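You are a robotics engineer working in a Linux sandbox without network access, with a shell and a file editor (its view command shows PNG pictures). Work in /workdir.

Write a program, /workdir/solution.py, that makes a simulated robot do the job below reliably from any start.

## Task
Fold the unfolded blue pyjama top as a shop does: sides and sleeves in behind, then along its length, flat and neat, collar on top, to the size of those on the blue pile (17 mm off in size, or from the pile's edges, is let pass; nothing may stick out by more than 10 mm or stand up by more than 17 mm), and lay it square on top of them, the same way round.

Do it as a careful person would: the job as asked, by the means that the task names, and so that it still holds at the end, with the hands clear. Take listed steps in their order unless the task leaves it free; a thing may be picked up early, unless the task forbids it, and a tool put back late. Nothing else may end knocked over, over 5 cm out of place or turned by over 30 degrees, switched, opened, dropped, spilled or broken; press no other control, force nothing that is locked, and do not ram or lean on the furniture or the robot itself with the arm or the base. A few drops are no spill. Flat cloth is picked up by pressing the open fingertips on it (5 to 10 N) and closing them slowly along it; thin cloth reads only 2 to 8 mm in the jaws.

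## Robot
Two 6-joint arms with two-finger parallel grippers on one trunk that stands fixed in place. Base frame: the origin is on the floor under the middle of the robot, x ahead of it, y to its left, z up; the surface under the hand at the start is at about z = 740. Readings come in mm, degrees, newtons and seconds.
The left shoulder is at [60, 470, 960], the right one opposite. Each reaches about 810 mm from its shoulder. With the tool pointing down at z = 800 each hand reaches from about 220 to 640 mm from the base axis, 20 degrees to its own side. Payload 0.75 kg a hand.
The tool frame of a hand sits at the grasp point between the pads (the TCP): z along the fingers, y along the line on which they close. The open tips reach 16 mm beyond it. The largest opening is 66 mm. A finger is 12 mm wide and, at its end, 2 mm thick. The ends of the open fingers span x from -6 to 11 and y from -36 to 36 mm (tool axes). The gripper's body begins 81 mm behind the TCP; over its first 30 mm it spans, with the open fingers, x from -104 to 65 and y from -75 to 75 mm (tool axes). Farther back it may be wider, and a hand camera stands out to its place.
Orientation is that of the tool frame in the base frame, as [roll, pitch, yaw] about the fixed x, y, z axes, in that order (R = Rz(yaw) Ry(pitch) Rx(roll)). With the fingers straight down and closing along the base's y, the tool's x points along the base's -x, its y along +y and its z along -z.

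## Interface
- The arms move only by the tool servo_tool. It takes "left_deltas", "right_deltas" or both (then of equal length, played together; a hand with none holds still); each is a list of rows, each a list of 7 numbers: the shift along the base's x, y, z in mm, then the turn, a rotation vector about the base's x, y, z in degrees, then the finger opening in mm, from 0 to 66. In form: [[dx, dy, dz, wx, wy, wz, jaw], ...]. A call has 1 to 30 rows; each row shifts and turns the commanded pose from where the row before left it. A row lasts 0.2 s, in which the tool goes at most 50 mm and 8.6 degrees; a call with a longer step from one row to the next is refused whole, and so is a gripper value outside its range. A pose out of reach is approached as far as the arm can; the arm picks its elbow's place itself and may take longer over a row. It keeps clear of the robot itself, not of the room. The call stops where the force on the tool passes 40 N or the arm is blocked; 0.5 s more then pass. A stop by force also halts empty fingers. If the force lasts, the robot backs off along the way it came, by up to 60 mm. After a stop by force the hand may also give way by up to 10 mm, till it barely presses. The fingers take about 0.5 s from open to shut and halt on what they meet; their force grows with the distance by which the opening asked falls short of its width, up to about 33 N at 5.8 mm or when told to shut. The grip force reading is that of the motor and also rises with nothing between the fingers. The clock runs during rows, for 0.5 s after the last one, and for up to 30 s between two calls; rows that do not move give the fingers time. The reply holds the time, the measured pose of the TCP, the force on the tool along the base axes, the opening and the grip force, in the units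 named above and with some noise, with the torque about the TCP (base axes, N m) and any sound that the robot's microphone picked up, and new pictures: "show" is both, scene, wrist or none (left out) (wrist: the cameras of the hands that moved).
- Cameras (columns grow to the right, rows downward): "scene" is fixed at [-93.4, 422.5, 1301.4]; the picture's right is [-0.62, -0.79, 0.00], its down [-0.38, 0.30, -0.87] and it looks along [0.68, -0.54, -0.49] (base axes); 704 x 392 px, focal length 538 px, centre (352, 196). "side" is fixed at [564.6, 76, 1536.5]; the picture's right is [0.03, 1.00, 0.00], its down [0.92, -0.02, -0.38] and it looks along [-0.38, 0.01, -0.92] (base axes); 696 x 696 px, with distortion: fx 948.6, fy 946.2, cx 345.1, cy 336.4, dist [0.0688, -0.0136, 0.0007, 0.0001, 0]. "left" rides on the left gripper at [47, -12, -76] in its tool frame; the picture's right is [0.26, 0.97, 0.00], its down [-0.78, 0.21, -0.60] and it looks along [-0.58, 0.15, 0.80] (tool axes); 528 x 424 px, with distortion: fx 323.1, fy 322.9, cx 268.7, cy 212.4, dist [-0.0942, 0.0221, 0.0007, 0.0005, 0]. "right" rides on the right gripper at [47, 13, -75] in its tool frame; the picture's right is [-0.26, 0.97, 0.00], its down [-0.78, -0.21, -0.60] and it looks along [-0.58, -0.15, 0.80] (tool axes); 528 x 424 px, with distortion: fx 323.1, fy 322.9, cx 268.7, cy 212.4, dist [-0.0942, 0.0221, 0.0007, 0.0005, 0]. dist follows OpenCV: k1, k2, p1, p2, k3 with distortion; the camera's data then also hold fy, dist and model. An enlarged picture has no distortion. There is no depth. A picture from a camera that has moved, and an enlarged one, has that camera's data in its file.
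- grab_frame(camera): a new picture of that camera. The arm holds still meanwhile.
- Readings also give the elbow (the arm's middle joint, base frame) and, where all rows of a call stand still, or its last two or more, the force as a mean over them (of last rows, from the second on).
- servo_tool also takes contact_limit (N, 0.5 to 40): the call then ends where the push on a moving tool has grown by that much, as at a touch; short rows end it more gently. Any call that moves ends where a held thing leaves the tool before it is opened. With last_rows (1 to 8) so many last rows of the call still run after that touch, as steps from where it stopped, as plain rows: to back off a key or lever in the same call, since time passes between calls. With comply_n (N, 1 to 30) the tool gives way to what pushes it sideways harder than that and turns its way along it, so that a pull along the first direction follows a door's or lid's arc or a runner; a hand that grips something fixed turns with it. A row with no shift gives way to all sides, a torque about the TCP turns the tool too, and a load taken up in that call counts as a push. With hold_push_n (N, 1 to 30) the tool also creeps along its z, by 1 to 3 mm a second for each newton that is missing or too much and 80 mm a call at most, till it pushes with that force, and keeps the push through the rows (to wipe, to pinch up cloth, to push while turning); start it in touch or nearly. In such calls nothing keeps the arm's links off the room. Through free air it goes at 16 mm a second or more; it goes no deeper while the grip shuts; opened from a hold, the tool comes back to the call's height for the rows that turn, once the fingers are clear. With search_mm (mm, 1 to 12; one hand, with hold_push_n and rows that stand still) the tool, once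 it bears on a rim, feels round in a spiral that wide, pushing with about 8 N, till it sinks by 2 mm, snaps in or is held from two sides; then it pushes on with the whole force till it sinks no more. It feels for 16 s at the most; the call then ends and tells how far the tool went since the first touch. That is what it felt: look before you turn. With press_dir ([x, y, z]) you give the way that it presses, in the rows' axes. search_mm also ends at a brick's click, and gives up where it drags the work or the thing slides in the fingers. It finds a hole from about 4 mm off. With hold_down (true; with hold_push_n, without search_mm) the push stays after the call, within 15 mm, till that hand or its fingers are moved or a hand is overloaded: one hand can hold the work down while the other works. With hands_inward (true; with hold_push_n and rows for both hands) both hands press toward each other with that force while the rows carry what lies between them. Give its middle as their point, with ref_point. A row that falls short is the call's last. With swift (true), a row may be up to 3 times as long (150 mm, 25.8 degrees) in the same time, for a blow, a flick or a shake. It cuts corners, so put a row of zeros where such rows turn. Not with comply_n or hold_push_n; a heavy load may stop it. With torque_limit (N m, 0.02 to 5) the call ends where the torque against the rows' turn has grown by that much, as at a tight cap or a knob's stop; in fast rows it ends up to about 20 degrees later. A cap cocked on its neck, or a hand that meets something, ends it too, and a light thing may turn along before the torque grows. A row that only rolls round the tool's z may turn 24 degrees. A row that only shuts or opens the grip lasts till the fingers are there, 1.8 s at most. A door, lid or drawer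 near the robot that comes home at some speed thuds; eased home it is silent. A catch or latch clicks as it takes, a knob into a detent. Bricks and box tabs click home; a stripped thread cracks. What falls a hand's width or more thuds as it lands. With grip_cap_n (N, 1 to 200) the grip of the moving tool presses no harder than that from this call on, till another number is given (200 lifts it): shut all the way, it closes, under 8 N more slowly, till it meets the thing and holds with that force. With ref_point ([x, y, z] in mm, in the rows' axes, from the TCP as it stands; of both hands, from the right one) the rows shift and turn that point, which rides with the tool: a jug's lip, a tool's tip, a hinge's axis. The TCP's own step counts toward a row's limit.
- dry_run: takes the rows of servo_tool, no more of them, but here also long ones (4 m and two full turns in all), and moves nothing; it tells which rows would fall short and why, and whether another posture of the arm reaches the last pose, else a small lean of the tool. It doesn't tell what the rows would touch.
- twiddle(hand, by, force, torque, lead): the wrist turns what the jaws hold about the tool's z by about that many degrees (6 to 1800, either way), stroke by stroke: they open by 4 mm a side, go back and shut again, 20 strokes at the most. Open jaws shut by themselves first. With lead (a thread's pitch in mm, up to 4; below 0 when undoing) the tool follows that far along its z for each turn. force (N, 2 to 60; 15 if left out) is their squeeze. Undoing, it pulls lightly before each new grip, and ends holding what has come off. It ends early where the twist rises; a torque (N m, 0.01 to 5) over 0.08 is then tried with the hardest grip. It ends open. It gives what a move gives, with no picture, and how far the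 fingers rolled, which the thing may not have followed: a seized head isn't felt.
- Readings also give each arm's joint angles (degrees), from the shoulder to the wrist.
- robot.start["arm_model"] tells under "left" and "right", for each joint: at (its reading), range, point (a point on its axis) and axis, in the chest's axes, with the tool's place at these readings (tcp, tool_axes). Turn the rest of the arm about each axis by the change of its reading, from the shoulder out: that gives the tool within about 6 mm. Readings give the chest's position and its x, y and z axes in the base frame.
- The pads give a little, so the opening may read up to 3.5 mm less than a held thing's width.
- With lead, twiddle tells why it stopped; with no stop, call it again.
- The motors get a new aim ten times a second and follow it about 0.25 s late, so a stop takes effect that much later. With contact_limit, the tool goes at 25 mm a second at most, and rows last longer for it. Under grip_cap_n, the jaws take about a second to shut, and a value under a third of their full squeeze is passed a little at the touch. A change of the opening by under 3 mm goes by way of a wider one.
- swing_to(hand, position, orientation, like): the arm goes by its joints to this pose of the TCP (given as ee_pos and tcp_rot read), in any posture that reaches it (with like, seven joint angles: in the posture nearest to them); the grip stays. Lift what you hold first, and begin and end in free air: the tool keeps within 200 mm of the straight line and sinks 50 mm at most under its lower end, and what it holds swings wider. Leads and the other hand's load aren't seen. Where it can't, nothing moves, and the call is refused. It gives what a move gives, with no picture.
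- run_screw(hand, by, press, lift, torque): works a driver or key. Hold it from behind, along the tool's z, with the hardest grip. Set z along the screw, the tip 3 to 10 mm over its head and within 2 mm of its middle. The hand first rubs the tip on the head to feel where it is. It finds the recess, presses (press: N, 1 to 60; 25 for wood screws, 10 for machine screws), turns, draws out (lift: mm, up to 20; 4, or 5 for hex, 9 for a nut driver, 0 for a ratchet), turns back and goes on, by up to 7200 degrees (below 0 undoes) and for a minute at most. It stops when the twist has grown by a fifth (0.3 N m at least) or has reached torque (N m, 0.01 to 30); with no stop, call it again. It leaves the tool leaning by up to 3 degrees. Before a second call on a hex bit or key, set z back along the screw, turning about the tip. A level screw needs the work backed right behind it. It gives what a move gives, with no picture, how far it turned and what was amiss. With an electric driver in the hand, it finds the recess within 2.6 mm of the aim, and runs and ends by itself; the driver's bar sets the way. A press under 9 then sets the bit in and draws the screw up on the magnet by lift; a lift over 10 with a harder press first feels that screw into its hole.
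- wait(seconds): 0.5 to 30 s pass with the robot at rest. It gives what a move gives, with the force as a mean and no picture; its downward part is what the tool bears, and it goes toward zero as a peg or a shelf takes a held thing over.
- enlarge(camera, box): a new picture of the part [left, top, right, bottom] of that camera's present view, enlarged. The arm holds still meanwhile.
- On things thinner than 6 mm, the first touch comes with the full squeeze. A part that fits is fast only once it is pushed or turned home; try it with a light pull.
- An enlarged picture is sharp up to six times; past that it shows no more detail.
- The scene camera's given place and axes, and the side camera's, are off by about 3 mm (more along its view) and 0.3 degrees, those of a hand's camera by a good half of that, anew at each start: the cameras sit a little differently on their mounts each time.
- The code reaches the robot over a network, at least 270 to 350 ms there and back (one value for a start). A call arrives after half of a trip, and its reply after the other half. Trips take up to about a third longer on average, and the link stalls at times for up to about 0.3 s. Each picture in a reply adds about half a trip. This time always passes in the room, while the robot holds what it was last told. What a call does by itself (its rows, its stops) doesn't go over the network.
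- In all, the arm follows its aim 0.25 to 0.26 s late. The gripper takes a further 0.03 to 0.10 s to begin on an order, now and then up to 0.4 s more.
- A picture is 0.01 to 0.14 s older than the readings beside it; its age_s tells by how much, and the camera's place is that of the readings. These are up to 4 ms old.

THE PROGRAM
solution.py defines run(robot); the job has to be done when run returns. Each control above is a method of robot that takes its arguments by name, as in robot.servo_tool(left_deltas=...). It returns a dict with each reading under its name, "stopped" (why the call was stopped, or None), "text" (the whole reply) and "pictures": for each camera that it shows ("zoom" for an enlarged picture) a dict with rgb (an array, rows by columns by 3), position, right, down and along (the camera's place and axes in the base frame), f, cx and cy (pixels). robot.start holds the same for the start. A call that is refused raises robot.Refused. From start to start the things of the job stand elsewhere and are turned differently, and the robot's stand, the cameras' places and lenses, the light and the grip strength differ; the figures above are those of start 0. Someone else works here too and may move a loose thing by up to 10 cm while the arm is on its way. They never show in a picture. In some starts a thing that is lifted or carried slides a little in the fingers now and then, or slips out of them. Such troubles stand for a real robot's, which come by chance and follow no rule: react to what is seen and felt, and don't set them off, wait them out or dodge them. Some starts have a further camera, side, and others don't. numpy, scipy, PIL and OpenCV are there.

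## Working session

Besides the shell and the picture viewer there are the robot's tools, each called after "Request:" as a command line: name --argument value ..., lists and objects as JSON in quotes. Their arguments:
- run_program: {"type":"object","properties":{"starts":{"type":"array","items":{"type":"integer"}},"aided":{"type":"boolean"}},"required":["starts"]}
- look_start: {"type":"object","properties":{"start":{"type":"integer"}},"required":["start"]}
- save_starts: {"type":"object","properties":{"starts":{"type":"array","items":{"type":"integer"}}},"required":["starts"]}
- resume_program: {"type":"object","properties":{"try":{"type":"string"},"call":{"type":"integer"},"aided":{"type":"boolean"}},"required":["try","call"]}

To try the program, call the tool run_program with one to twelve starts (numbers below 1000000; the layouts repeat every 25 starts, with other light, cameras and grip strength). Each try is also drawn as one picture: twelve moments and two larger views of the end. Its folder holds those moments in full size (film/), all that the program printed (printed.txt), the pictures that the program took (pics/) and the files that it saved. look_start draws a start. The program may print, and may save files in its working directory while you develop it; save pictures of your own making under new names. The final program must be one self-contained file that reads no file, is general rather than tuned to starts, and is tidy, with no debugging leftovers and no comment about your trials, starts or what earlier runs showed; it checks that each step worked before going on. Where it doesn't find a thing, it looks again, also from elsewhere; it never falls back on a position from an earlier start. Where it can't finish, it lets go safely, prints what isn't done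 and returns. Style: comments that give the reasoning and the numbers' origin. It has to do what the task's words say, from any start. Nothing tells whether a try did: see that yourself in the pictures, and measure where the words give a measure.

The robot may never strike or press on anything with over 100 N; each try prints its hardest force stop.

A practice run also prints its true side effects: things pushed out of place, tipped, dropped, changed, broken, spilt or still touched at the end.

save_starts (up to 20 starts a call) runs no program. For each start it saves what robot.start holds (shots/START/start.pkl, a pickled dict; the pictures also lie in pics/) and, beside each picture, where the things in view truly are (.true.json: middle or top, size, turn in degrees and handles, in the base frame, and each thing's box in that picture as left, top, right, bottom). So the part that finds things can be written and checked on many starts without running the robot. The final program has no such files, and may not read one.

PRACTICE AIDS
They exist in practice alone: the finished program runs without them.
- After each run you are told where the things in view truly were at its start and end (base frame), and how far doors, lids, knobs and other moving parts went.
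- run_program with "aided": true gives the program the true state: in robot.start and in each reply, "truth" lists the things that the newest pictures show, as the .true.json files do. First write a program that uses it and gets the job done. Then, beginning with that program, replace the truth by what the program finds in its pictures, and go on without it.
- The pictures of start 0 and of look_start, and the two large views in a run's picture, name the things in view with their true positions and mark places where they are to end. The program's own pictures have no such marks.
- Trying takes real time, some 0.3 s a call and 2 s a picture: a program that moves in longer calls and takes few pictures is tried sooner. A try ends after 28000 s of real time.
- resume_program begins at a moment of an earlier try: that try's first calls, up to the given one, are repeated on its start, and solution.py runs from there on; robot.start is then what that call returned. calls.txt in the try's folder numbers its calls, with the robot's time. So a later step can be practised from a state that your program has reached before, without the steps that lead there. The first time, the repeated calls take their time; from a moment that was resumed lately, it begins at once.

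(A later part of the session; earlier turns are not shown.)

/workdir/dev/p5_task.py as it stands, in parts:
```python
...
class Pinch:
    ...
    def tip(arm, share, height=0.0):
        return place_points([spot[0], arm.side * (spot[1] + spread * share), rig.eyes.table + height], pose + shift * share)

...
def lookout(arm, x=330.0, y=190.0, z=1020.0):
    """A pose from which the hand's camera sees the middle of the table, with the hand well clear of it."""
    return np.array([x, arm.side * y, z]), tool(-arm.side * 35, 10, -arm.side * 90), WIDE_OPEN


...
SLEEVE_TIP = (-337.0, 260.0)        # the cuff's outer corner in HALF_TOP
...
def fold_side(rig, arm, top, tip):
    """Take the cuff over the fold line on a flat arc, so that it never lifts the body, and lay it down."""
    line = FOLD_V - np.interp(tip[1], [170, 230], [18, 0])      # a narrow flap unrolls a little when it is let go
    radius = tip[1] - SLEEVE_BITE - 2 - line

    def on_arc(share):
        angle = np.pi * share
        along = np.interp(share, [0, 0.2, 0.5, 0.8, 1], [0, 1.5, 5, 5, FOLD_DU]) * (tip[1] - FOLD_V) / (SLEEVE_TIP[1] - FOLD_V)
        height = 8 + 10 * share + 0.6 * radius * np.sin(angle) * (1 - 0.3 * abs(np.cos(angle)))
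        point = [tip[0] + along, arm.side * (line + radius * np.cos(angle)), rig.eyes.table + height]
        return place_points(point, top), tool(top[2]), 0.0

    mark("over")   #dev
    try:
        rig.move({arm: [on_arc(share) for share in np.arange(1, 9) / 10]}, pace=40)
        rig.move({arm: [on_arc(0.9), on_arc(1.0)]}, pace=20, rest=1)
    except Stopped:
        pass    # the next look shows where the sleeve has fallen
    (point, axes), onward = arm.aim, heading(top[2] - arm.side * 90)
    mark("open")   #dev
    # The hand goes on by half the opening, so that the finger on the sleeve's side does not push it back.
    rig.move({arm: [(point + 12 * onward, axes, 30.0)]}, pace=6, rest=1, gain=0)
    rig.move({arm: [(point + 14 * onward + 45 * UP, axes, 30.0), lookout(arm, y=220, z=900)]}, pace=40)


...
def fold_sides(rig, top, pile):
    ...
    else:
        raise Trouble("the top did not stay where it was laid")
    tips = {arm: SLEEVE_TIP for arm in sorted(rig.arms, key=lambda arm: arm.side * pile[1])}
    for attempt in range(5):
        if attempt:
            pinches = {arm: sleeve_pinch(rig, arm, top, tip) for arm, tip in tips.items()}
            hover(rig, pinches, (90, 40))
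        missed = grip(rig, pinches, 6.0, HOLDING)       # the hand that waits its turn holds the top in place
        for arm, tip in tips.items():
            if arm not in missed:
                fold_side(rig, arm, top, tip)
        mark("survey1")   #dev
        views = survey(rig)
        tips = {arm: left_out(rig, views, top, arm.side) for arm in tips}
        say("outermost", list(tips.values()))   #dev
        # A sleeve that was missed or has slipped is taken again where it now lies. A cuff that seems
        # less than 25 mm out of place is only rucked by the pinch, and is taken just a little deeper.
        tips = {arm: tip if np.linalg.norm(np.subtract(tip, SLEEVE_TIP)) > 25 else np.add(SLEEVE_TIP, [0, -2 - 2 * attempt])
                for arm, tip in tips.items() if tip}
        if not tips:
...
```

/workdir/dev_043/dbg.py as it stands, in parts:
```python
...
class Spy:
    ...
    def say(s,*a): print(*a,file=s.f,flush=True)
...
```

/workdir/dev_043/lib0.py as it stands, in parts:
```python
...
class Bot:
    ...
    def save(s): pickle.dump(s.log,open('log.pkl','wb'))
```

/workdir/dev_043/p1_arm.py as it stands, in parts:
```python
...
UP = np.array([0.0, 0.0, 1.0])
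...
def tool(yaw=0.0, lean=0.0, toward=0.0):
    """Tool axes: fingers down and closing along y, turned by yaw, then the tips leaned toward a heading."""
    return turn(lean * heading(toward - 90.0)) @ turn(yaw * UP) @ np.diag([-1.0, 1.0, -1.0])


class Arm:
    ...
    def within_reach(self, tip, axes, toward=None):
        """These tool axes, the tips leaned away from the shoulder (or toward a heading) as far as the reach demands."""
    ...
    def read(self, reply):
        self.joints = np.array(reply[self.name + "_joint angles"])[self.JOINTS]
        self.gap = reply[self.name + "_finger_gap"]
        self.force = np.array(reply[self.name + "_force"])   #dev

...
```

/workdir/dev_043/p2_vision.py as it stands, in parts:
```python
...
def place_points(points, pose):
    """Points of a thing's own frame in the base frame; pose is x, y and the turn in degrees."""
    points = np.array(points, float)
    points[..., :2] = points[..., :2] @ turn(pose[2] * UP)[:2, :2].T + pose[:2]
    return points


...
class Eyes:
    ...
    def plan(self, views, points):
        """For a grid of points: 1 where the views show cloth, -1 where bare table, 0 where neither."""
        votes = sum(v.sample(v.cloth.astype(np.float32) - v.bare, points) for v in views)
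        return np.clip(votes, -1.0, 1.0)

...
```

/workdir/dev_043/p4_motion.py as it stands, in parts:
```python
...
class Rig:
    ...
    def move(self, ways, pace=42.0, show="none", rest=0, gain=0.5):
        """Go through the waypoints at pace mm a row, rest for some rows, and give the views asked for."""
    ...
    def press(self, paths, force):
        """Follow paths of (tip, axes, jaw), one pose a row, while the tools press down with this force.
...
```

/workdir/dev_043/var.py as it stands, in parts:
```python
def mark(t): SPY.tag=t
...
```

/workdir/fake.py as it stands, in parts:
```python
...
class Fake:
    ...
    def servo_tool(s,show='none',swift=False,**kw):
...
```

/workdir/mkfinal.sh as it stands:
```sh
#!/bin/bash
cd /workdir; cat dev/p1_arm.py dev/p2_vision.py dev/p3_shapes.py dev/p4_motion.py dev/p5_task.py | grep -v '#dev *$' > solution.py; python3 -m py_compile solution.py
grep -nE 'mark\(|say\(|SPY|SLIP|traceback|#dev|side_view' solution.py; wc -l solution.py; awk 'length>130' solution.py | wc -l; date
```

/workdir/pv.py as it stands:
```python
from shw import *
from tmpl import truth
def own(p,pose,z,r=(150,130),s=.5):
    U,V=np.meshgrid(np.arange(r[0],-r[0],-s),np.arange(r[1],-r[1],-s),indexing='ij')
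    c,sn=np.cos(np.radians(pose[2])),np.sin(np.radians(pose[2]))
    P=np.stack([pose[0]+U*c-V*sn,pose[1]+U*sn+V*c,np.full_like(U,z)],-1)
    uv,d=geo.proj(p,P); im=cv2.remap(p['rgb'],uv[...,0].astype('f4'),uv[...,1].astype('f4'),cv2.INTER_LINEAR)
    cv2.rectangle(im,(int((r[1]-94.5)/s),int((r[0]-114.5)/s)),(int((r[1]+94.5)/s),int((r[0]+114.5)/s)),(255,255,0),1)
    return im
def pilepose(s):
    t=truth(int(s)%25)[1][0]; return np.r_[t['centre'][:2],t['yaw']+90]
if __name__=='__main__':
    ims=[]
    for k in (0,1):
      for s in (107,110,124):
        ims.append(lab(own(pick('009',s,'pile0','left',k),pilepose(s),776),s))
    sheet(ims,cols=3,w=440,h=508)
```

```bash
cd /workdir && cat dev/p4_motion.py; grep -n "class Arm" -A110 dev/p*.py | cut -d- -f3- | head -150
```

```text
# ---------------------------------------------------------------- moving

class Rig:
    """The robot with its two arms and its eyes."""

    def __init__(self, robot):
        self.robot = robot
        self.left, self.right = Arm("left", robot.start), Arm("right", robot.start)
        self.arms = [self.left, self.right]
        self.eyes = Eyes(robot.start, {arm.name: arm for arm in self.arms})

    def take(self, reply):
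        if "left_joint angles" in reply:
            for arm in self.arms:
                arm.read(reply)
        return self.eyes.views(reply)

    def grab(self, *cameras):
        return [view for camera in cameras if camera in self.eyes.cameras
                for view in self.take(self.robot.grab_frame(camera=camera))]

    @staticmethod
    def paths(ways, pace):
        """One pose a row through each arm's waypoints (tip, axes, jaw); the arms pass them together."""
        paths = {arm: [] for arm in ways}
        now = {arm: (*arm.aim, arm.jaw) for arm in ways}
        for k in range(max(len(way) for way in ways.values())):
            goals = {arm: way[min(k, len(way) - 1)] for arm, way in ways.items()}
            goals = {arm: (tip, arm.within_reach(tip, axes), jaw) for arm, (tip, axes, jaw) in goals.items()}
            spins = {arm: turn_of(goals[arm][1] @ now[arm][1].T) for arm in ways}
            count = int(np.ceil(max(max(np.linalg.norm(goals[arm][0] - now[arm][0]) / pace,
                                        np.linalg.norm(spins[arm]) / 7.0, 1.0) for arm in ways) - 0.05))
            for arm, (tip, _, jaw) in goals.items():
                tip0, axes0, jaw0 = now[arm]
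                paths[arm] += [(tip0 + (tip - tip0) * s, turn(spins[arm] * s) @ axes0, jaw)
                               for s in np.arange(1, count + 1) / count]
            now = goals
        return paths

    @staticmethod
    def check(reply, arms):
        if reply["stopped"]:
            for arm in arms:
                arm.reset_command()
            raise Stopped("a move was stopped: " + reply["stopped"])

    def move(self, ways, pace=42.0, show="none", rest=0, gain=0.5):
        """Go through the waypoints at pace mm a row, rest for some rows, and give the views asked for."""
        swift = pace > 50.0
        paths = {arm: path + path[-1:] * rest for arm, path in self.paths(ways, pace).items()}
        rows = {arm: arm.rows(path, 3.0 if swift else 1.0) for arm, path in paths.items()}
        count = len(next(iter(rows.values())))
        for first in range(0, count, 30):
            reply = self.robot.servo_tool(show=show if first + 30 >= count else "none", swift=swift,
                                          **{arm.name + "_deltas": r[first:first + 30] for arm, r in rows.items()})
            views = self.take(reply)
            self.check(reply, ways)
        for arm in ways if gain else ():
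            arm.learn(gain)
        return views

    def press(self, paths, force):
        """Follow paths of (tip, axes, jaw), one pose a row, while the tools press down with this force.

        Only the steps from each path's first pose on count, so the hands go on from where they are.
        """
        rows = {}
        for arm, path in paths.items():
            tcps = [tip - TIP * axes[:, 2] for tip, axes, _ in path]
            rows[arm.name + "_deltas"] = [[*(tcps[k] - tcps[k - 1]).tolist(), *turn_of(path[k][1] @ path[k - 1][1].T).tolist(),
                                           float(path[k][2])] for k in range(1, len(path))]
            arm.command = (arm.command[0] + tcps[-1] - tcps[0], path[-1][1] @ path[0][1].T @ arm.command[1])
            arm.jaw = float(path[-1][2])
        reply = self.robot.servo_tool(hold_push_n=force, press_dir=[0, 0, -1], show="none", **rows)
        self.take(reply)
        self.check(reply, paths)
        for arm, path in paths.items():
            # The robot has sunk the command by itself: some 1.5 mm for each newton, the joints being soft.
            arm.drag[1], arm.unsure = 1.0, True
            arm.command[0][2] = arm.forward(arm.joints + arm.lead(arm.joints))[0][2] - 1.5 * force
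            arm.aim = arm.pose()
dev/p1_arm.py:51:class Arm:
    """One arm: its kinematics, the errors of its readings, and the command it was last given.

    The motors' readings are off by a fixed angle in each joint, which the
    calibration finds. All planning is in true poses of the point between the
    fingertips; this class turns those into the rows of servo_tool.
    """

    JOINTS = [0, 1, 3, 4, 5, 6]     # the third entry of the readings is a dummy
    HAND = 216.0                    # from the wrist's joint to the fingertips, by the arm's model
    REACH = 586.0                   # of the wrist: 606 stretched, but the shoulder's range ends before that
    # The joints' response in free air: friction leaves each LAG degrees behind its command, and the
    # arm's weight adds SAG. Both grow with each mm that the hand reaches out from the joint.
    LAG = np.array([0.15, 0.34, 0.44, 0.08, 0.22, 0.17])
    LAG_PER_MM = np.array([0.0, 0.0016, 0.0, 0.0, 0.0, 0.0])
    SAG = np.array([0.0, 0.2, -0.36, 0.0, 0.0, 0.0])
    SAG_PER_MM = np.array([0.0, 0.0032, 0.0, 0.003, 0.0, 0.0])

    def __init__(self, name, start):
        self.name = name
        self.side = 1.0 if name == "left" else -1.0
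        model, chest = start["arm_model"][name], np.array(start["chest position"])
        self.at = np.array(model["at"])[self.JOINTS]
        axis = np.array(model["axis"])[self.JOINTS]
        self.axis = axis / np.linalg.norm(axis, axis=1)[:, None]
        self.point = np.array(model["point"])[self.JOINTS] + chest
        self.limits = np.array(model["range"])[self.JOINTS].T
        self.tcp0 = np.array(model["tcp"]) + chest
        self.axes0 = Rotation.from_matrix(np.array(model["tool_axes"]).T).as_matrix()
        self.shoulder = self.point[1]
        self.offset = np.zeros(6)       # true joint angles less read ones
        self.drag = np.zeros(6)         # -1..1: the way each joint last moved
        self.jaw = WIDE_OPEN
        self.read(start)
        self.reset_command()

    def forward(self, joints):
        """TCP, tool axes and Jacobian (mm and degrees per degree)."""
        rot, shift, axes, points = np.eye(3), np.zeros(3), [], []
        for axis, point, step in zip(self.axis, self.point, turn(self.axis * (joints - self.at)[:, None])):
            axes.append(rot @ axis)
            points.append(rot @ point + shift)
            shift = shift + rot @ (point - step @ point)
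            rot = rot @ step
        tcp, axes = rot @ self.tcp0 + shift, np.array(axes)
        return tcp, rot @ self.axes0, np.vstack([np.radians(np.cross(axes, tcp - np.array(points))).T, axes.T])

    def inverse(self, tcp, axes, joints):
        """Joint angles for a pose, by damped Newton steps from a guess; for one out of reach, the best that were met."""
        weight = np.array([1.0, 1.0, 1.0, 3.0, 3.0, 3.0])     # a degree counts as 3 mm, the hand being 200 mm long
        best, least = joints, np.inf
        for _ in range(30):
            place, rot, jacobian = self.forward(joints)
            error = np.r_[tcp - place, turn_of(axes @ rot.T)] * weight
            if np.linalg.norm(error) < least:
                best, least = joints, np.linalg.norm(error)
            if least < 0.05:
                break
            jacobian = jacobian * weight[:, None]
            step = np.linalg.solve(jacobian.T @ jacobian + 0.01 * np.eye(6), jacobian.T @ error)
            joints = np.clip(joints + step / max(1.0, np.abs(step).max() / 15.0), *self.limits)
        return best

    def within_reach(self, tip, axes, toward=None):
        """These tool axes, the tips leaned away from the shoulder (or toward a heading) as far as the reach demands."""
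        toward = angle_of(tip - self.shoulder) if toward is None else toward
        for lean in range(60):
            leaned = turn(lean * heading(toward - 90.0)) @ axes
            if np.linalg.norm(tip - self.shoulder - self.HAND * leaned[:, 2]) < self.REACH:
                break
        return leaned

    def read(self, reply):
        self.joints = np.array(reply[self.name + "_joint angles"])[self.JOINTS]
        self.gap = reply[self.name + "_finger_gap"]
        self.force = np.array(reply[self.name + "_force"])   #dev

    def pose(self):
        """The true point between the fingertips and the true tool axes."""
        tcp, axes, _ = self.forward(self.joints + self.offset)
        return tcp + TIP * axes[:, 2], axes

    def lead(self, joints):
        """By how many degrees the command has to run ahead of these joint angles."""
        levers = np.degrees(self.forward(joints)[2][2])
        return (self.LAG + self.LAG_PER_MM * np.abs(levers)) * self.drag + self.SAG + self.SAG_PER_MM * levers

    def rows(self, path, stride=1.0):
        """Rows for a path of (tip, axes, jaw), the command running ahead by each joint's lag."""
        rows, joints = [], self.joints
        for tip, axes, jaw in path:
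            goal = self.inverse(tip - TIP * axes[:, 2], axes, joints + self.offset) - self.offset
            self.drag = np.clip(self.drag + (goal - joints) / 0.3, -1.0, 1.0)
            joints = goal
            place, rot, _ = self.forward(joints + self.lead(joints))
            shift, spin = place - self.command[0], turn_of(rot @ self.command[1].T)
            share = stride / max(stride, np.linalg.norm(shift) / 49.5, np.linalg.norm(spin) / 8.5)    # a row's limits
            self.command = (self.command[0] + share * shift, turn(share * spin) @ self.command[1])
            self.aim, self.jaw = (tip, axes), float(np.clip(jaw, 0.0, WIDE_OPEN))
            rows.append([*(share * shift).tolist(), *(share * spin).tolist(), self.jaw])
        return rows

    def learn(self, gain):
        """After a move through free air, the arm's place shows where the robot's command truly is."""
        place, rot, _ = self.forward(self.joints + self.lead(self.joints))
        gains = np.array([gain, gain, 1.0 if self.unsure else gain])      # unsure: the robot has changed its height
        self.command = (self.command[0] + gains * (place - self.command[0]),
                        turn(gain * turn_of(rot @ self.command[1].T)) @ self.command[1])
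        self.unsure = False

    def reset_command(self):
```

```bash
cd /workdir && cat > solution.py <<'E'
import numpy as np
from PIL import Image
def run(robot):
    ims=[]
    def shot(r):
        for t in r.get('truth',[]):
            if t['name'].startswith('unf'): print(np.round(r['right_ee_pos']),r['right_finger_gap'],r['right_force'],t.get('own_corners',[0]*4)[2],t.get('top_z'))
        ims.append(r['pictures']['right']['rgb'])
    r=robot.servo_tool(right_deltas=[[0,0,0,0,0,0,0]],show='wrist'); shot(r)
    r=robot.servo_tool(right_deltas=[[0,6,0,0,0,0,30],[0,6,0,0,0,0,30],[0,0,0,0,0,0,30]],show='wrist'); shot(r)
    for d in ([0,2,22],[0,0,23],[0,-40,20],[0,-45,20]):
        r=robot.servo_tool(right_deltas=[[*d,0,0,0,30]],show='wrist'); shot(r)
    Image.fromarray(np.vstack([np.hstack(ims[:3]),np.hstack(ims[3:])])).save('snag.png')
E
```

```text
(no output)
```

Request:
resume_program --try "044_start993" --call 23 --aided true

```text
start 993: the program ran to its end; ended at 59 s after 6 calls; force stops 0; side effects: pyjama top is still touched; picture: runs/045_start993/film.png
truly, at the start (base frame, mm): unfolded blue pyjama top middle [432.0, -21.0, 742.0], its own corners (two of the hem, then the upper outer ends) [[661.0, 148.0, 742.0], [665.0, -185.0, 742.0], [322.0, -274.0, 742.0], [314.0, 230.0, 743.0]], the middle of its top edge [229.0, -24.0, 742.0], 100% lying open; folded blue pyjama top middle [344.0, 369.0, 771.0], turned -88.0 degrees; folded blue pyjama top middle [343.0, 373.0, 750.0], turned -90.0 degrees; parcel leaflet middle [591.0, 470.0, 873.0], turned 90.0 degrees
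truly, at the end (base frame, mm): unfolded blue pyjama top middle [476.0, 9.0, 748.0], its own corners (two of the hem, then the upper outer ends) [[710.0, 140.0, 742.0], [685.0, -75.0, 761.0], [339.0, -64.0, 820.0], [370.0, 212.0, 740.0]], the middle of its top edge [280.0, -23.0, 742.0], 70% lying open; folded blue pyjama top middle [344.0, 369.0, 771.0], turned -88.0 degrees; folded blue pyjama top middle [343.0, 373.0, 750.0], turned -90.0 degrees; parcel leaflet middle [591.0, 470.0, 873.0], turned 90.0 degrees; pink baby slipper middle [815.0, 314.0, 763.0], turned -86.0 degrees; small brown box back top flap middle [822.0, 142.0, 754.0], turned to 0.0 degrees (shut 90.0, open 0.0); small brown box right top flap middle [826.0, 170.0, 747.0], turned to -0.0 degrees (shut 90.0, open 0.0)
truly, parts that move: small brown box back top flap turns from 90 (shut) to 0 (open) degrees: 0 at the start, 0 to 0 on the way, 0 at the end; small brown box right top flap turns from 90 (shut) to 0 (open) degrees: -0 at the start, -0 to -0 on the way, -0 at the end; small brown box front top flap turns from 90 (shut) to 0 (open) degrees: 0 at the start, 0 to 0 on the way, 0 at the end; small brown box left top flap turns from 90 (shut) to 0 (open) degrees: 0 at the start, 0 to 0 on the way, 0 at the end; small brown box back wall turns from 90 (shut) to 0 (open) degrees: 178 at the start, 178 to 178 on the way, 178 at the end; small brown box left wall turns from 90 (shut) to 0 (open) degrees: 2 at the start, 2 to 2 on the way, 2 at the end; small brown box back bottom flap turns from 90 (shut) to 0 (open) degrees: 0 at the start, 0 to 0 on the way, 0 at the end; small brown box left bottom flap turns from 90 (shut) to 0 (open) degrees: 0 at the start, 0 to 0 on the way, 0 at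 the end
[348.  30. 778.] 2.5 [1.5, -0.1, 1.8] [344.0, 25.0, 755.0] 779.0
[348.  39. 773.] 30.4 [-3.6, -6.6, 1.4] [344.0, 18.0, 752.0] 775.0
[346.  38. 783.] 30.4 [-3.2, -5.0, -0.9] [342.0, 18.0, 762.0] 775.0
[346.  37. 795.] 30.4 [-0.4, -2.3, -1.2] [341.0, 16.0, 774.0] 784.0
[345.   1. 818.] 30.4 [3.4, 7.3, 0.2] [340.0, -20.0, 797.0] 805.0
[346. -41. 841.] 30.4 [3.2, 4.0, -0.4] [340.0, -62.0, 821.0] 829.0
```

View /workdir/runs/045_start993/snag.png

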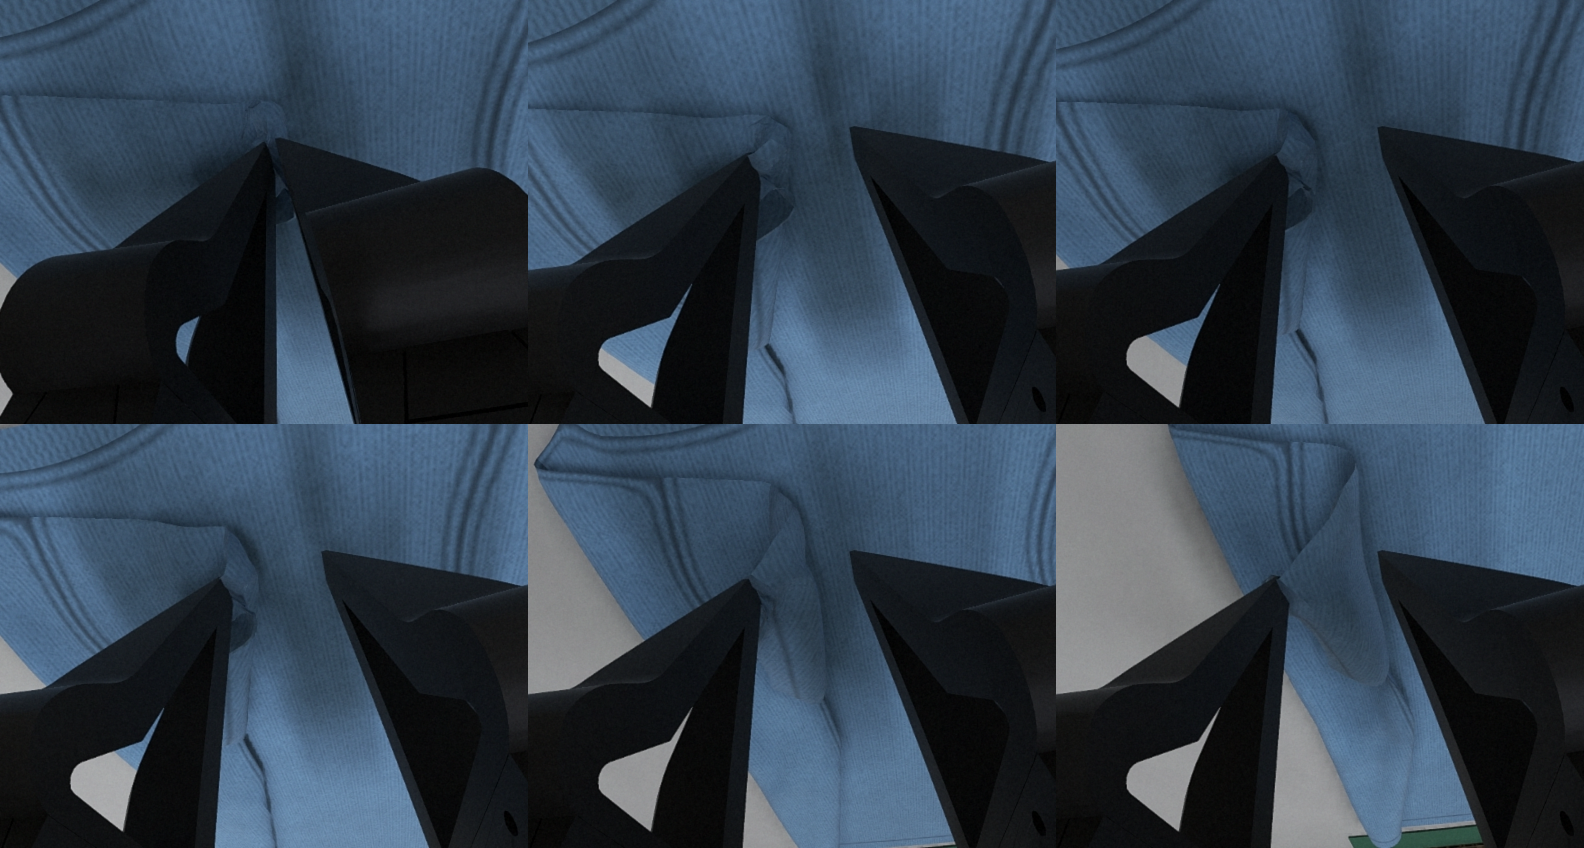

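```bash
cd /workdir && python3 ev4.py 044 987 988 989 990 991 992 994 995 996 997 998 | tail -3; python3 t_snag.py 2>&1 | head -14 | cut -c1-120; cat > mkx.py <<'E'
import sys
body=sys.argv[1]
open('solution.py','w').write('''import numpy as np
def run(robot):
    def go(rows,**k):
        r=robot.servo_tool(right_deltas=rows,show='wrist',**k)
        for t in r.get('truth',[]):
            if t['name'].startswith('unf'): print(np.round(r['right_ee_pos']),r['right_finger_gap'],t.get('own_corners',[0]*4)[2],t.get('top_z'))
'''+''.join('    '+l+'\n' for l in body.split(';')))
E
python3 mkx.py "go([[0,6,0,0,0,0,30],[0,6,0,0,0,0,30],[0,0,0,0,0,0,30]]);go([[0,10,0,0,0,0,30]]*3);go([[0,0,15,0,0,0,30]]*3);go([[0,0,0,0,0,0,66]]*3);go([[0,0,0,0,0,20,66]]*3);go([[0,0,0,0,0,-20,66]]*3);go([[0,0,0,-8,0,0,66]]*5);go([[0,15,10,0,0,0,66]]*2);go([[0,0,0,8,0,0,66]]*5);go([[0,-15,-10,0,0,0,66]]*2);go([[0,0,60,0,0,0,66],[0,0,-60,0,0,0,66]]*2,swift=True)"
```

```text
015_start216 #60 130.7s rt691 carry up3 | l [365.8 567.6 873.5] 824.0
017_start301 #59 131.7s rt907 carry_fold up3 | l [224.1 351.9 8 837.0
017_start310 #53 121.1s rt819 carry_fold up3 | l [230.5 381.5 8 839.0
017_start318 #53 117.3s rt836 carry_fold up3 | l [217.7 363.3 8 845.0
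018_start407 #50 116.3s rt815 carry open3 | l [319.3 506.5 878. 894.0
020_start525 #57 136.1s rt1147 treat t_p | l [340.6 540.  845.5 820.0
020_start526 #57 133.0s rt1142 treat t_o | l [279.1 485.7 845.4 817.0
020_start527 #63 148.6s rt1232 treat t_i | l [324.5 416.4 843.1 819.0
020_start528 #69 157.8s rt1278 treat t_i | l [342.8 380.9 841.4 818.0
020_start531 #57 130.6s rt1032 treat t_p | l [349.6 463.5 842.6 824.0
020_start533 #57 133.1s rt1069 treat t_o | l [380.6 468.1 843.1 819.0
020_start534 #46 105.4s rt816 let_go letgo | l [459.5  61.7 756 791.0
020_start536 #57 130.7s rt1123 treat t_i | l [347.2 382.5 844.5 819.0
020_start538 #60 140.5s rt1205 treat t_o | l [341.7 503.6 842.3 830.0
```

View /workdir/pics/a.png

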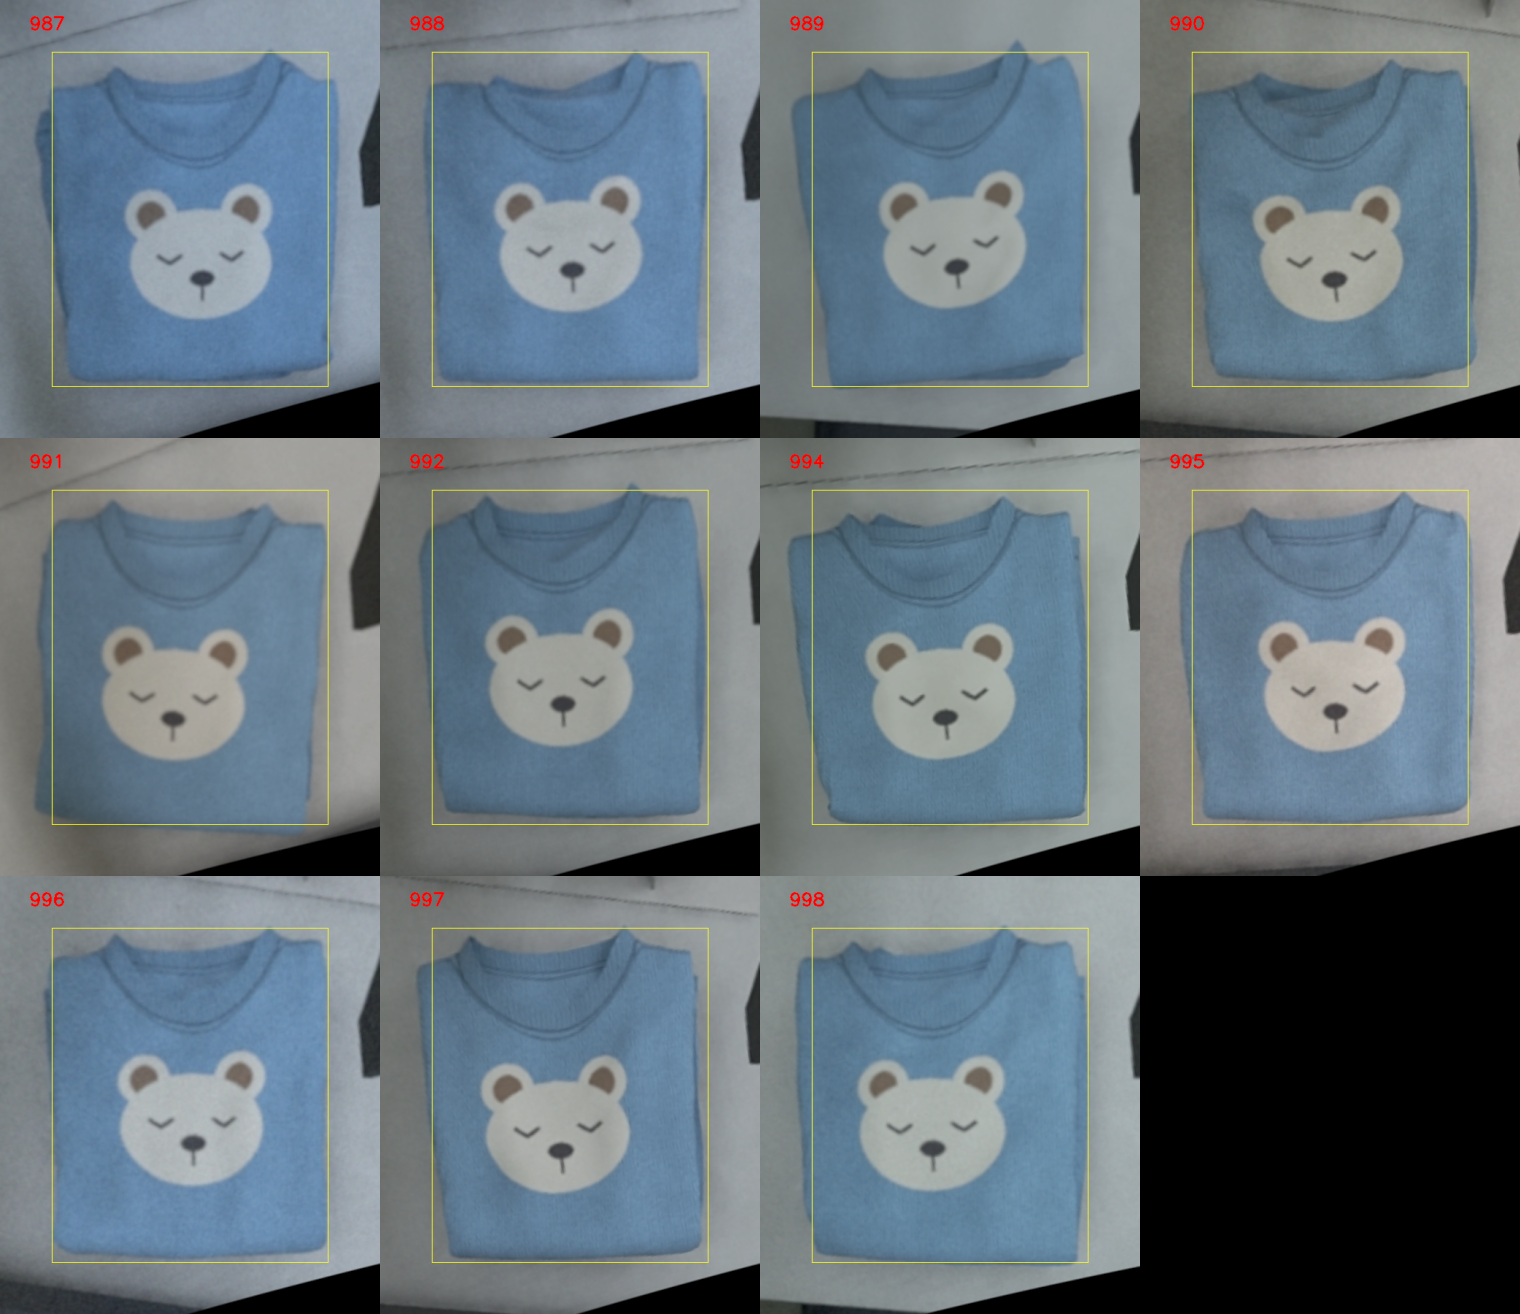

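Request:
resume_program --try "044_start993" --call 23 --aided true

```text
start 993: the program ran to its end; ended at 69 s after 11 calls; force stops 0; side effects: pyjama top is still touched; picture: runs/046_start993/film.png
truly, at the start (base frame, mm): unfolded blue pyjama top middle [432.0, -21.0, 742.0], its own corners (two of the hem, then the upper outer ends) [[661.0, 148.0, 742.0], [665.0, -185.0, 742.0], [322.0, -274.0, 742.0], [314.0, 230.0, 743.0]], the middle of its top edge [229.0, -24.0, 742.0], 100% lying open; folded blue pyjama top middle [344.0, 369.0, 771.0], turned -88.0 degrees; folded blue pyjama top middle [343.0, 373.0, 750.0], turned -90.0 degrees; parcel leaflet middle [591.0, 470.0, 873.0], turned 90.0 degrees
truly, at the end (base frame, mm): unfolded blue pyjama top middle [473.0, 21.0, 746.0], its own corners (two of the hem, then the upper outer ends) [[708.0, 140.0, 742.0], [677.0, -31.0, 761.0], [312.0, 24.0, 769.0], [370.0, 211.0, 740.0]], the middle of its top edge [280.0, -28.0, 742.0], 66% lying open; folded blue pyjama top middle [344.0, 369.0, 771.0], turned -88.0 degrees; folded blue pyjama top middle [343.0, 373.0, 750.0], turned -90.0 degrees; parcel leaflet middle [591.0, 470.0, 873.0], turned 90.0 degrees; small brown box back top flap middle [822.0, 142.0, 754.0], turned to 0.0 degrees (shut 90.0, open 0.0); small brown box right top flap middle [826.0, 170.0, 747.0], turned to -0.0 degrees (shut 90.0, open 0.0)
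truly, parts that move: small brown box back top flap turns from 90 (shut) to 0 (open) degrees: 0 at the start, 0 to 0 on the way, 0 at the end; small brown box right top flap turns from 90 (shut) to 0 (open) degrees: -0 at the start, -0 to -0 on the way, -0 at the end
[348.  38. 773.] 30.4 [343.0, 18.0, 752.0] 775.0
[348.  63. 779.] 30.4 [343.0, 42.0, 758.0] 769.0
[348.  63. 820.] 30.4 [342.0, 42.0, 799.0] 808.0
[349.  65. 830.] 65.5 [343.0, 27.0, 808.0] 817.0
[347.  66. 840.] 65.5 [358.0, 28.0, 818.0] 825.0
[344.  54. 793.] 65.5 [320.0, 26.0, 772.0] 782.0
[347.  61. 834.] 65.5 [322.0, 32.0, 811.0] 820.0
[348.  64. 842.] 65.5 [323.0, 36.0, 820.0] 829.0
[340.  56. 796.] 65.5 [309.0, 46.0, 761.0] 771.0
[339.  29. 782.] 65.3 [308.0, 20.0, 747.0] 771.0
[343.  31. 806.] 65.5 [312.0, 24.0, 770.0] 780.0
```

```bash
cd /workdir && python3 t_snag.py 2>&1 | grep -E "fold_side|survey1|letgo" | cut -c1-120; ls -d runs/0[1-4]*_start* | awk -F'[/_]' '$2>="014"' | wc -l; grep -n "def plan" -A22 dev/p2_vision.py; python3 mkx.py "go([[0,6,0,0,0,0,30],[0,6,0,0,0,0,30],[0,0,0,0,0,0,30]]);go([[0,2,25,0,0,0,30]]*2+[[4,-40,3,0,0,0,30]]*6);go([[0,-22,-22,0,0,0,30]]*2);go([[0,-10,0,0,0,0,30]]*2);go([[0,-10,0,0,0,0,30]]*2);go([[0,-10,0,0,0,0,30]]*2);go([[0,-10,0,0,0,0,30]]*2);go([[0,0,30,0,0,0,30]]*3)"
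```

```text
020_start534 #46 105.4s rt816 let_go letgo | l [459.5  61.7 756 791.0
030_start776 #42 97.3s rt662 fold_side open | l [ 521.6  145.7  831.0
033_start850 #26 58.2s rt342 fold_side open | l [352.4 -83.6 75 810.0
319
164:    def plan(self, views, points):
165-        """For a grid of points: 1 where the views show cloth, -1 where bare table, 0 where neither."""
166-        votes = sum(v.sample(v.cloth.astype(np.float32) - v.bare, points) for v in views)
167-        return np.clip(votes, -1.0, 1.0)
168-
169-    def fit(self, views, outline, guess, spread, gates=(25, 12, 6, 4, 3), calibrate=False, use=None):
170-        """Fit the numbers of outline(numbers), corners with their heights over the table, to the views' edges.
171-
172-        Gauss-Newton; edge points farther off than the gate of a round are left out.
173-        With calibrate, the errors of arms and cameras are fitted along and kept.
174-        Gives the numbers and the edge points that were matched.
175-        """
176-        guess, count = np.array(guess, float), len(self.errors)
177-        numbers, known = guess.copy(), self.errors.copy()
178-        free = slice(0 if calibrate else count, None)
179-        for gate in gates:
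180-            self.place(views)
181-            polygon = outline(numbers)
182-            moves = np.stack([(outline(numbers + 0.01 * e) - polygon) / 0.01 for e in np.eye(len(numbers))], axis=-1)
183-            normal = np.diag(np.r_[np.zeros(count), np.array(spread, float) ** -2.0])
184-            normal[:count, :count] = self.certainty
185-            pull = normal @ np.r_[known - self.errors, guess - numbers]
186-            matched = [np.zeros((0, 2))]
```

Request:
resume_program --try "044_start993" --call 23 --aided true

```text
start 993: the program ran to its end; ended at 64 s after 8 calls; force stops 0; side effects: pyjama top is still touched; picture: runs/047_start993/film.png
truly, at the start (base frame, mm): unfolded blue pyjama top middle [432.0, -21.0, 742.0], its own corners (two of the hem, then the upper outer ends) [[661.0, 148.0, 742.0], [665.0, -185.0, 742.0], [322.0, -274.0, 742.0], [314.0, 230.0, 743.0]], the middle of its top edge [229.0, -24.0, 742.0], 100% lying open; folded blue pyjama top middle [344.0, 369.0, 771.0], turned -88.0 degrees; folded blue pyjama top middle [343.0, 373.0, 750.0], turned -90.0 degrees; parcel leaflet middle [591.0, 470.0, 873.0], turned 90.0 degrees
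truly, at the end (base frame, mm): unfolded blue pyjama top middle [449.0, -68.0, 769.0], its own corners (two of the hem, then the upper outer ends) [[669.0, 78.0, 742.0], [623.0, -159.0, 756.0], [359.0, -336.0, 862.0], [368.0, 208.0, 740.0]], the middle of its top edge [333.0, -71.0, 760.0], 75% lying open; folded blue pyjama top middle [344.0, 369.0, 771.0], turned -88.0 degrees; folded blue pyjama top middle [343.0, 373.0, 750.0], turned -90.0 degrees; parcel leaflet middle [591.0, 470.0, 873.0], turned 90.0 degrees; small brown box back top flap middle [822.0, 142.0, 754.0], turned to 0.0 degrees (shut 90.0, open 0.0)
truly, parts that move: small brown box back top flap turns from 90 (shut) to 0 (open) degrees: 0 at the start, 0 to 0 on the way, 0 at the end; small brown box right top flap turns from 90 (shut) to 0 (open) degrees: -0 at the start, -0 to -0 on the way, -0 at the end
[348.  38. 773.] 30.4 [343.0, 18.0, 752.0] 775.0
[ 368. -193.  832.] 30.4 [362.0, -214.0, 812.0] 820.0
[ 370. -237.  799.] 30.4 [364.0, -257.0, 779.0] 787.0
[ 367. -258.  791.] 30.4 [361.0, -278.0, 772.0] 780.0
[ 367. -276.  792.] 30.4 [361.0, -297.0, 773.0] 780.0
[ 367. -295.  793.] 30.2 [361.0, -316.0, 774.0] 781.0
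[ 367. -314.  794.] 30.0 [361.0, -335.0, 774.0] 782.0
[ 366. -314.  880.] 29.8 [359.0, -336.0, 861.0] 868.0
```

```bash
cd /workdir && grep -n "HALF_TOP = " -A4 dev/p3_shapes.py; grep -n "^def tool" -A8 dev/p1_arm.py; python3 - <<'E'
p='dev/p5_task.py'; s=open(p).read()
s=s.replace('''    """Take the cuff over the fold line on a flat arc, so that it never lifts the body, and lay it down."""
''','''    """Take the cuff over the fold line on a flat arc, so that it never lifts the body, and lay it down.

    Gives False if the cuff has stayed on a fingertip; the hand has then laid the sleeve out again.
    """
''')
s=s.replace('''    rig.move({arm: [(point + 14 * onward + 45 * UP, axes, 30.0), lookout(arm, y=220, z=900)]}, pace=40)
''','''    # Back over the bare table where the sleeve lay, any cloth between the fingers must be hanging from them.
    back = place_points([tip[0], arm.side * 205, rig.eyes.table + 65], top)
    mark("back")   #dev
    views = rig.move({arm: [(point + 14 * onward + 45 * UP, axes, 30.0), (back, axes, 30.0)]}, pace=40, rest=1, show="wrist")
    free = rig.eyes.plan(views, back + [[(x, y, 0) for x in range(-9, 10, 3)] for y in range(-9, 10, 3)]).mean() < 0.25
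    say("  between", rig.eyes.plan(views, back + [[(x, y, 0) for x in range(-9, 10, 3)] for y in range(-9, 10, 3)]).mean())   #dev
    rig.move({arm: [lookout(arm, y=220, z=900) if free else drawn_out(rig, arm, top, 0)]}, pace=40)
    return free


def drawn_out(rig, arm, top, pull):
    """The hand over its cuff's place, its fingers pointing along the sleeve, drawn back along them by this much."""
    axes = tool(top[2], 35, top[2] - arm.side * 90)
    return place_points([SLEEVE_TIP[0], arm.side * 235, rig.eyes.table + 30], top) - pull * axes[:, 2], axes, 30.0


def unhook(rig, arm, other, top):
    """The other hand pins the sleeve's root to the table while this one draws its finger out of the cuff."""
    spot, toward = place_points([-350, arm.side * 115, rig.eyes.table], top), top[2] + arm.side * 90
    axes = other.within_reach(spot, tool(top[2], 17, toward), toward)
    mark("pin")   #dev
    rig.move({other: [(spot + 80 * UP, axes, 0.0)]}, rest=1, gain=0.8)
    rig.move({other: [(spot + 10 * UP, axes, 0.0)]}, pace=30, rest=1)
    rig.press({other: [(spot, axes, 0.0)] * 11}, 10.0)
    mark("pull")   #dev
    for k in (20, 40, 60, 80, 100): rig.move({arm: [drawn_out(rig, arm, top, k)]}, pace=10, gain=0, show="wrist")   #dev
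    rig.move({arm: [drawn_out(rig, arm, top, 110)]}, pace=10, gain=0)
    rig.move({other: [(spot + 80 * UP, axes, 0.0)]})
''')
s=s.replace('''        for arm, tip in tips.items():
            if arm not in missed:
                fold_side(rig, arm, top, tip)
''','''        caught = [arm for arm, tip in tips.items() if arm not in missed and not fold_side(rig, arm, top, tip)]
        for arm in caught:
            unhook(rig, arm, rig.right if arm is rig.left else rig.left, top)
''')
open(p,'w').write(s)
E
./mk.sh p5_task var && python3 fake.py 0 2>&1 | tail -2
```

```text
8:HALF_TOP = np.array([(0, 166), (-263, 166), (-247, 202.5), (-339, 260), (-348, 251), (-381, 196.5), (-410, 140),
9-                     (-440, 64), (-451, 53), (-438, 32), (-434, 0)], float)
10-FLAT_HEIGHT = 4.0       # of the flat top's edge over the table
11-
12-
46:def tool(yaw=0.0, lean=0.0, toward=0.0):
47-    """Tool axes: fingers down and closing along y, turned by yaw, then the tips leaned toward a heading."""
48-    return turn(lean * heading(toward - 90.0)) @ turn(yaw * UP) @ np.diag([-1.0, 1.0, -1.0])
49-
50-
51-class Arm:
52-    """One arm: its kinematics, the errors of its readings, and the command it was last given.
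53-
54-    The motors' readings are off by a fixed angle in each joint, which the
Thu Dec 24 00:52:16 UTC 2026
Not done: laying the top square on the pile (the top does not lie neatly on the pile).
0 [641.0, 520.0]
```

Request:
run_program --starts '[993,850]' --aided true

```text
start 993: the program ran to its end; ended at 176 s after 80 calls; force stops 0; side effects: none; picture: runs/048_start993/film.png
truly, at the start (base frame, mm): unfolded blue pyjama top middle [432.0, -21.0, 742.0], its own corners (two of the hem, then the upper outer ends) [[661.0, 148.0, 742.0], [665.0, -185.0, 742.0], [322.0, -274.0, 742.0], [314.0, 230.0, 743.0]], the middle of its top edge [229.0, -24.0, 742.0], 100% lying open; folded blue pyjama top middle [344.0, 369.0, 771.0], turned -88.0 degrees; folded blue pyjama top middle [343.0, 373.0, 750.0], turned -90.0 degrees; parcel leaflet middle [591.0, 470.0, 873.0], turned 90.0 degrees
truly, at the end (base frame, mm): unfolded blue pyjama top middle [335.0, 369.0, 794.0], its own corners (two of the hem, then the upper outer ends) [[407.0, 454.0, 788.0], [428.0, 306.0, 787.0], [362.0, 427.0, 797.0], [365.0, 318.0, 797.0]], the middle of its top edge [447.0, 377.0, 783.0], 26% lying open; folded blue pyjama top middle [344.0, 369.0, 771.0], turned -88.0 degrees; folded blue pyjama top middle [343.0, 373.0, 750.0], turned -90.0 degrees; parcel leaflet middle [591.0, 470.0, 873.0], turned 90.0 degrees
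truly, parts that move: small brown box back top flap turns from 90 (shut) to 0 (open) degrees: 0 at the start, 0 to 0 on the way, 0 at the end; small brown box right top flap turns from 90 (shut) to 0 (open) degrees: -0 at the start, -0 to -0 on the way, -0 at the end; small brown box front top flap turns from 90 (shut) to 0 (open) degrees: 0 at the start, 0 to 0 on the way, 0 at the end; small brown box left top flap turns from 90 (shut) to 0 (open) degrees: 0 at the start, 0 to 0 on the way, 0 at the end; small brown box back wall turns from 90 (shut) to 0 (open) degrees: 178 at the start, 178 to 178 on the way, 178 at the end; small brown box left wall turns from 90 (shut) to 0 (open) degrees: 2 at the start, 2 to 2 on the way, 2 at the end; small brown box back bottom flap turns from 90 (shut) to 0 (open) degrees: 0 at the start, 0 to 0 on the way, 0 at the end; small brown box left bottom flap turns from 90 (shut) to 0 (open) degrees: 0 at the start, 0 to 0 on the way, 0 at the end
The folded top lies on the pile: it measures 224 by 178 mm, its edges within 3 mm of the pile's.

start 850: the program ran to its end; ended at 181 s after 80 calls; force stops 0; side effects: none; picture: runs/048_start850/film.png
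truly, at the start (base frame, mm): unfolded blue pyjama top middle [436.0, 49.0, 742.0], its own corners (two of the hem, then the upper outer ends) [[648.0, 240.0, 742.0], [684.0, -91.0, 742.0], [349.0, -214.0, 743.0], [295.0, 288.0, 743.0]], the middle of its top edge [234.0, 27.0, 742.0], 100% lying open; folded blue pyjama top middle [361.0, 475.0, 771.0], turned -84.0 degrees; folded blue pyjama top middle [361.0, 482.0, 750.0], turned -87.0 degrees
truly, at the end (base frame, mm): unfolded blue pyjama top middle [357.0, 478.0, 793.0], its own corners (two of the hem, then the upper outer ends) [[425.0, 571.0, 787.0], [457.0, 422.0, 787.0], [384.0, 531.0, 794.0], [396.0, 432.0, 798.0]], the middle of its top edge [465.0, 487.0, 783.0], 27% lying open; folded blue pyjama top middle [361.0, 475.0, 771.0], turned -84.0 degrees; folded blue pyjama top middle [361.0, 482.0, 750.0], turned -87.0 degrees; parcel leaflet middle [641.0, 520.0, 873.0], turned 90.0 degrees
truly, parts that move: small brown box left top flap turns from 90 (shut) to 0 (open) degrees: 0 at the start, 0 to 0 on the way, 0 at the end; small brown box front top flap turns from 90 (shut) to 0 (open) degrees: 0 at the start, 0 to 0 on the way, 0 at the end; small brown box back top flap turns from 90 (shut) to 0 (open) degrees: 0 at the start, 0 to 0 on the way, 0 at the end; small brown box right top flap turns from 90 (shut) to 0 (open) degrees: -0 at the start, -0 to -0 on the way, -0 at the end; small brown box left wall turns from 90 (shut) to 0 (open) degrees: 2 at the start, 2 to 2 on the way, 2 at the end; small brown box back wall turns from 90 (shut) to 0 (open) degrees: 178 at the start, 178 to 178 on the way, 178 at the end; small brown box left bottom flap turns from 90 (shut) to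 0 (open) degrees: 0 at the start, 0 to 0 on the way, 0 at the end; small brown box back bottom flap turns from 90 (shut) to 0 (open) degrees: 0 at the start, 0 to 0 on the way, 0 at the end
The folded top lies on the pile: it measures 225 by 181 mm, its edges within 4 mm of the pile's.
```

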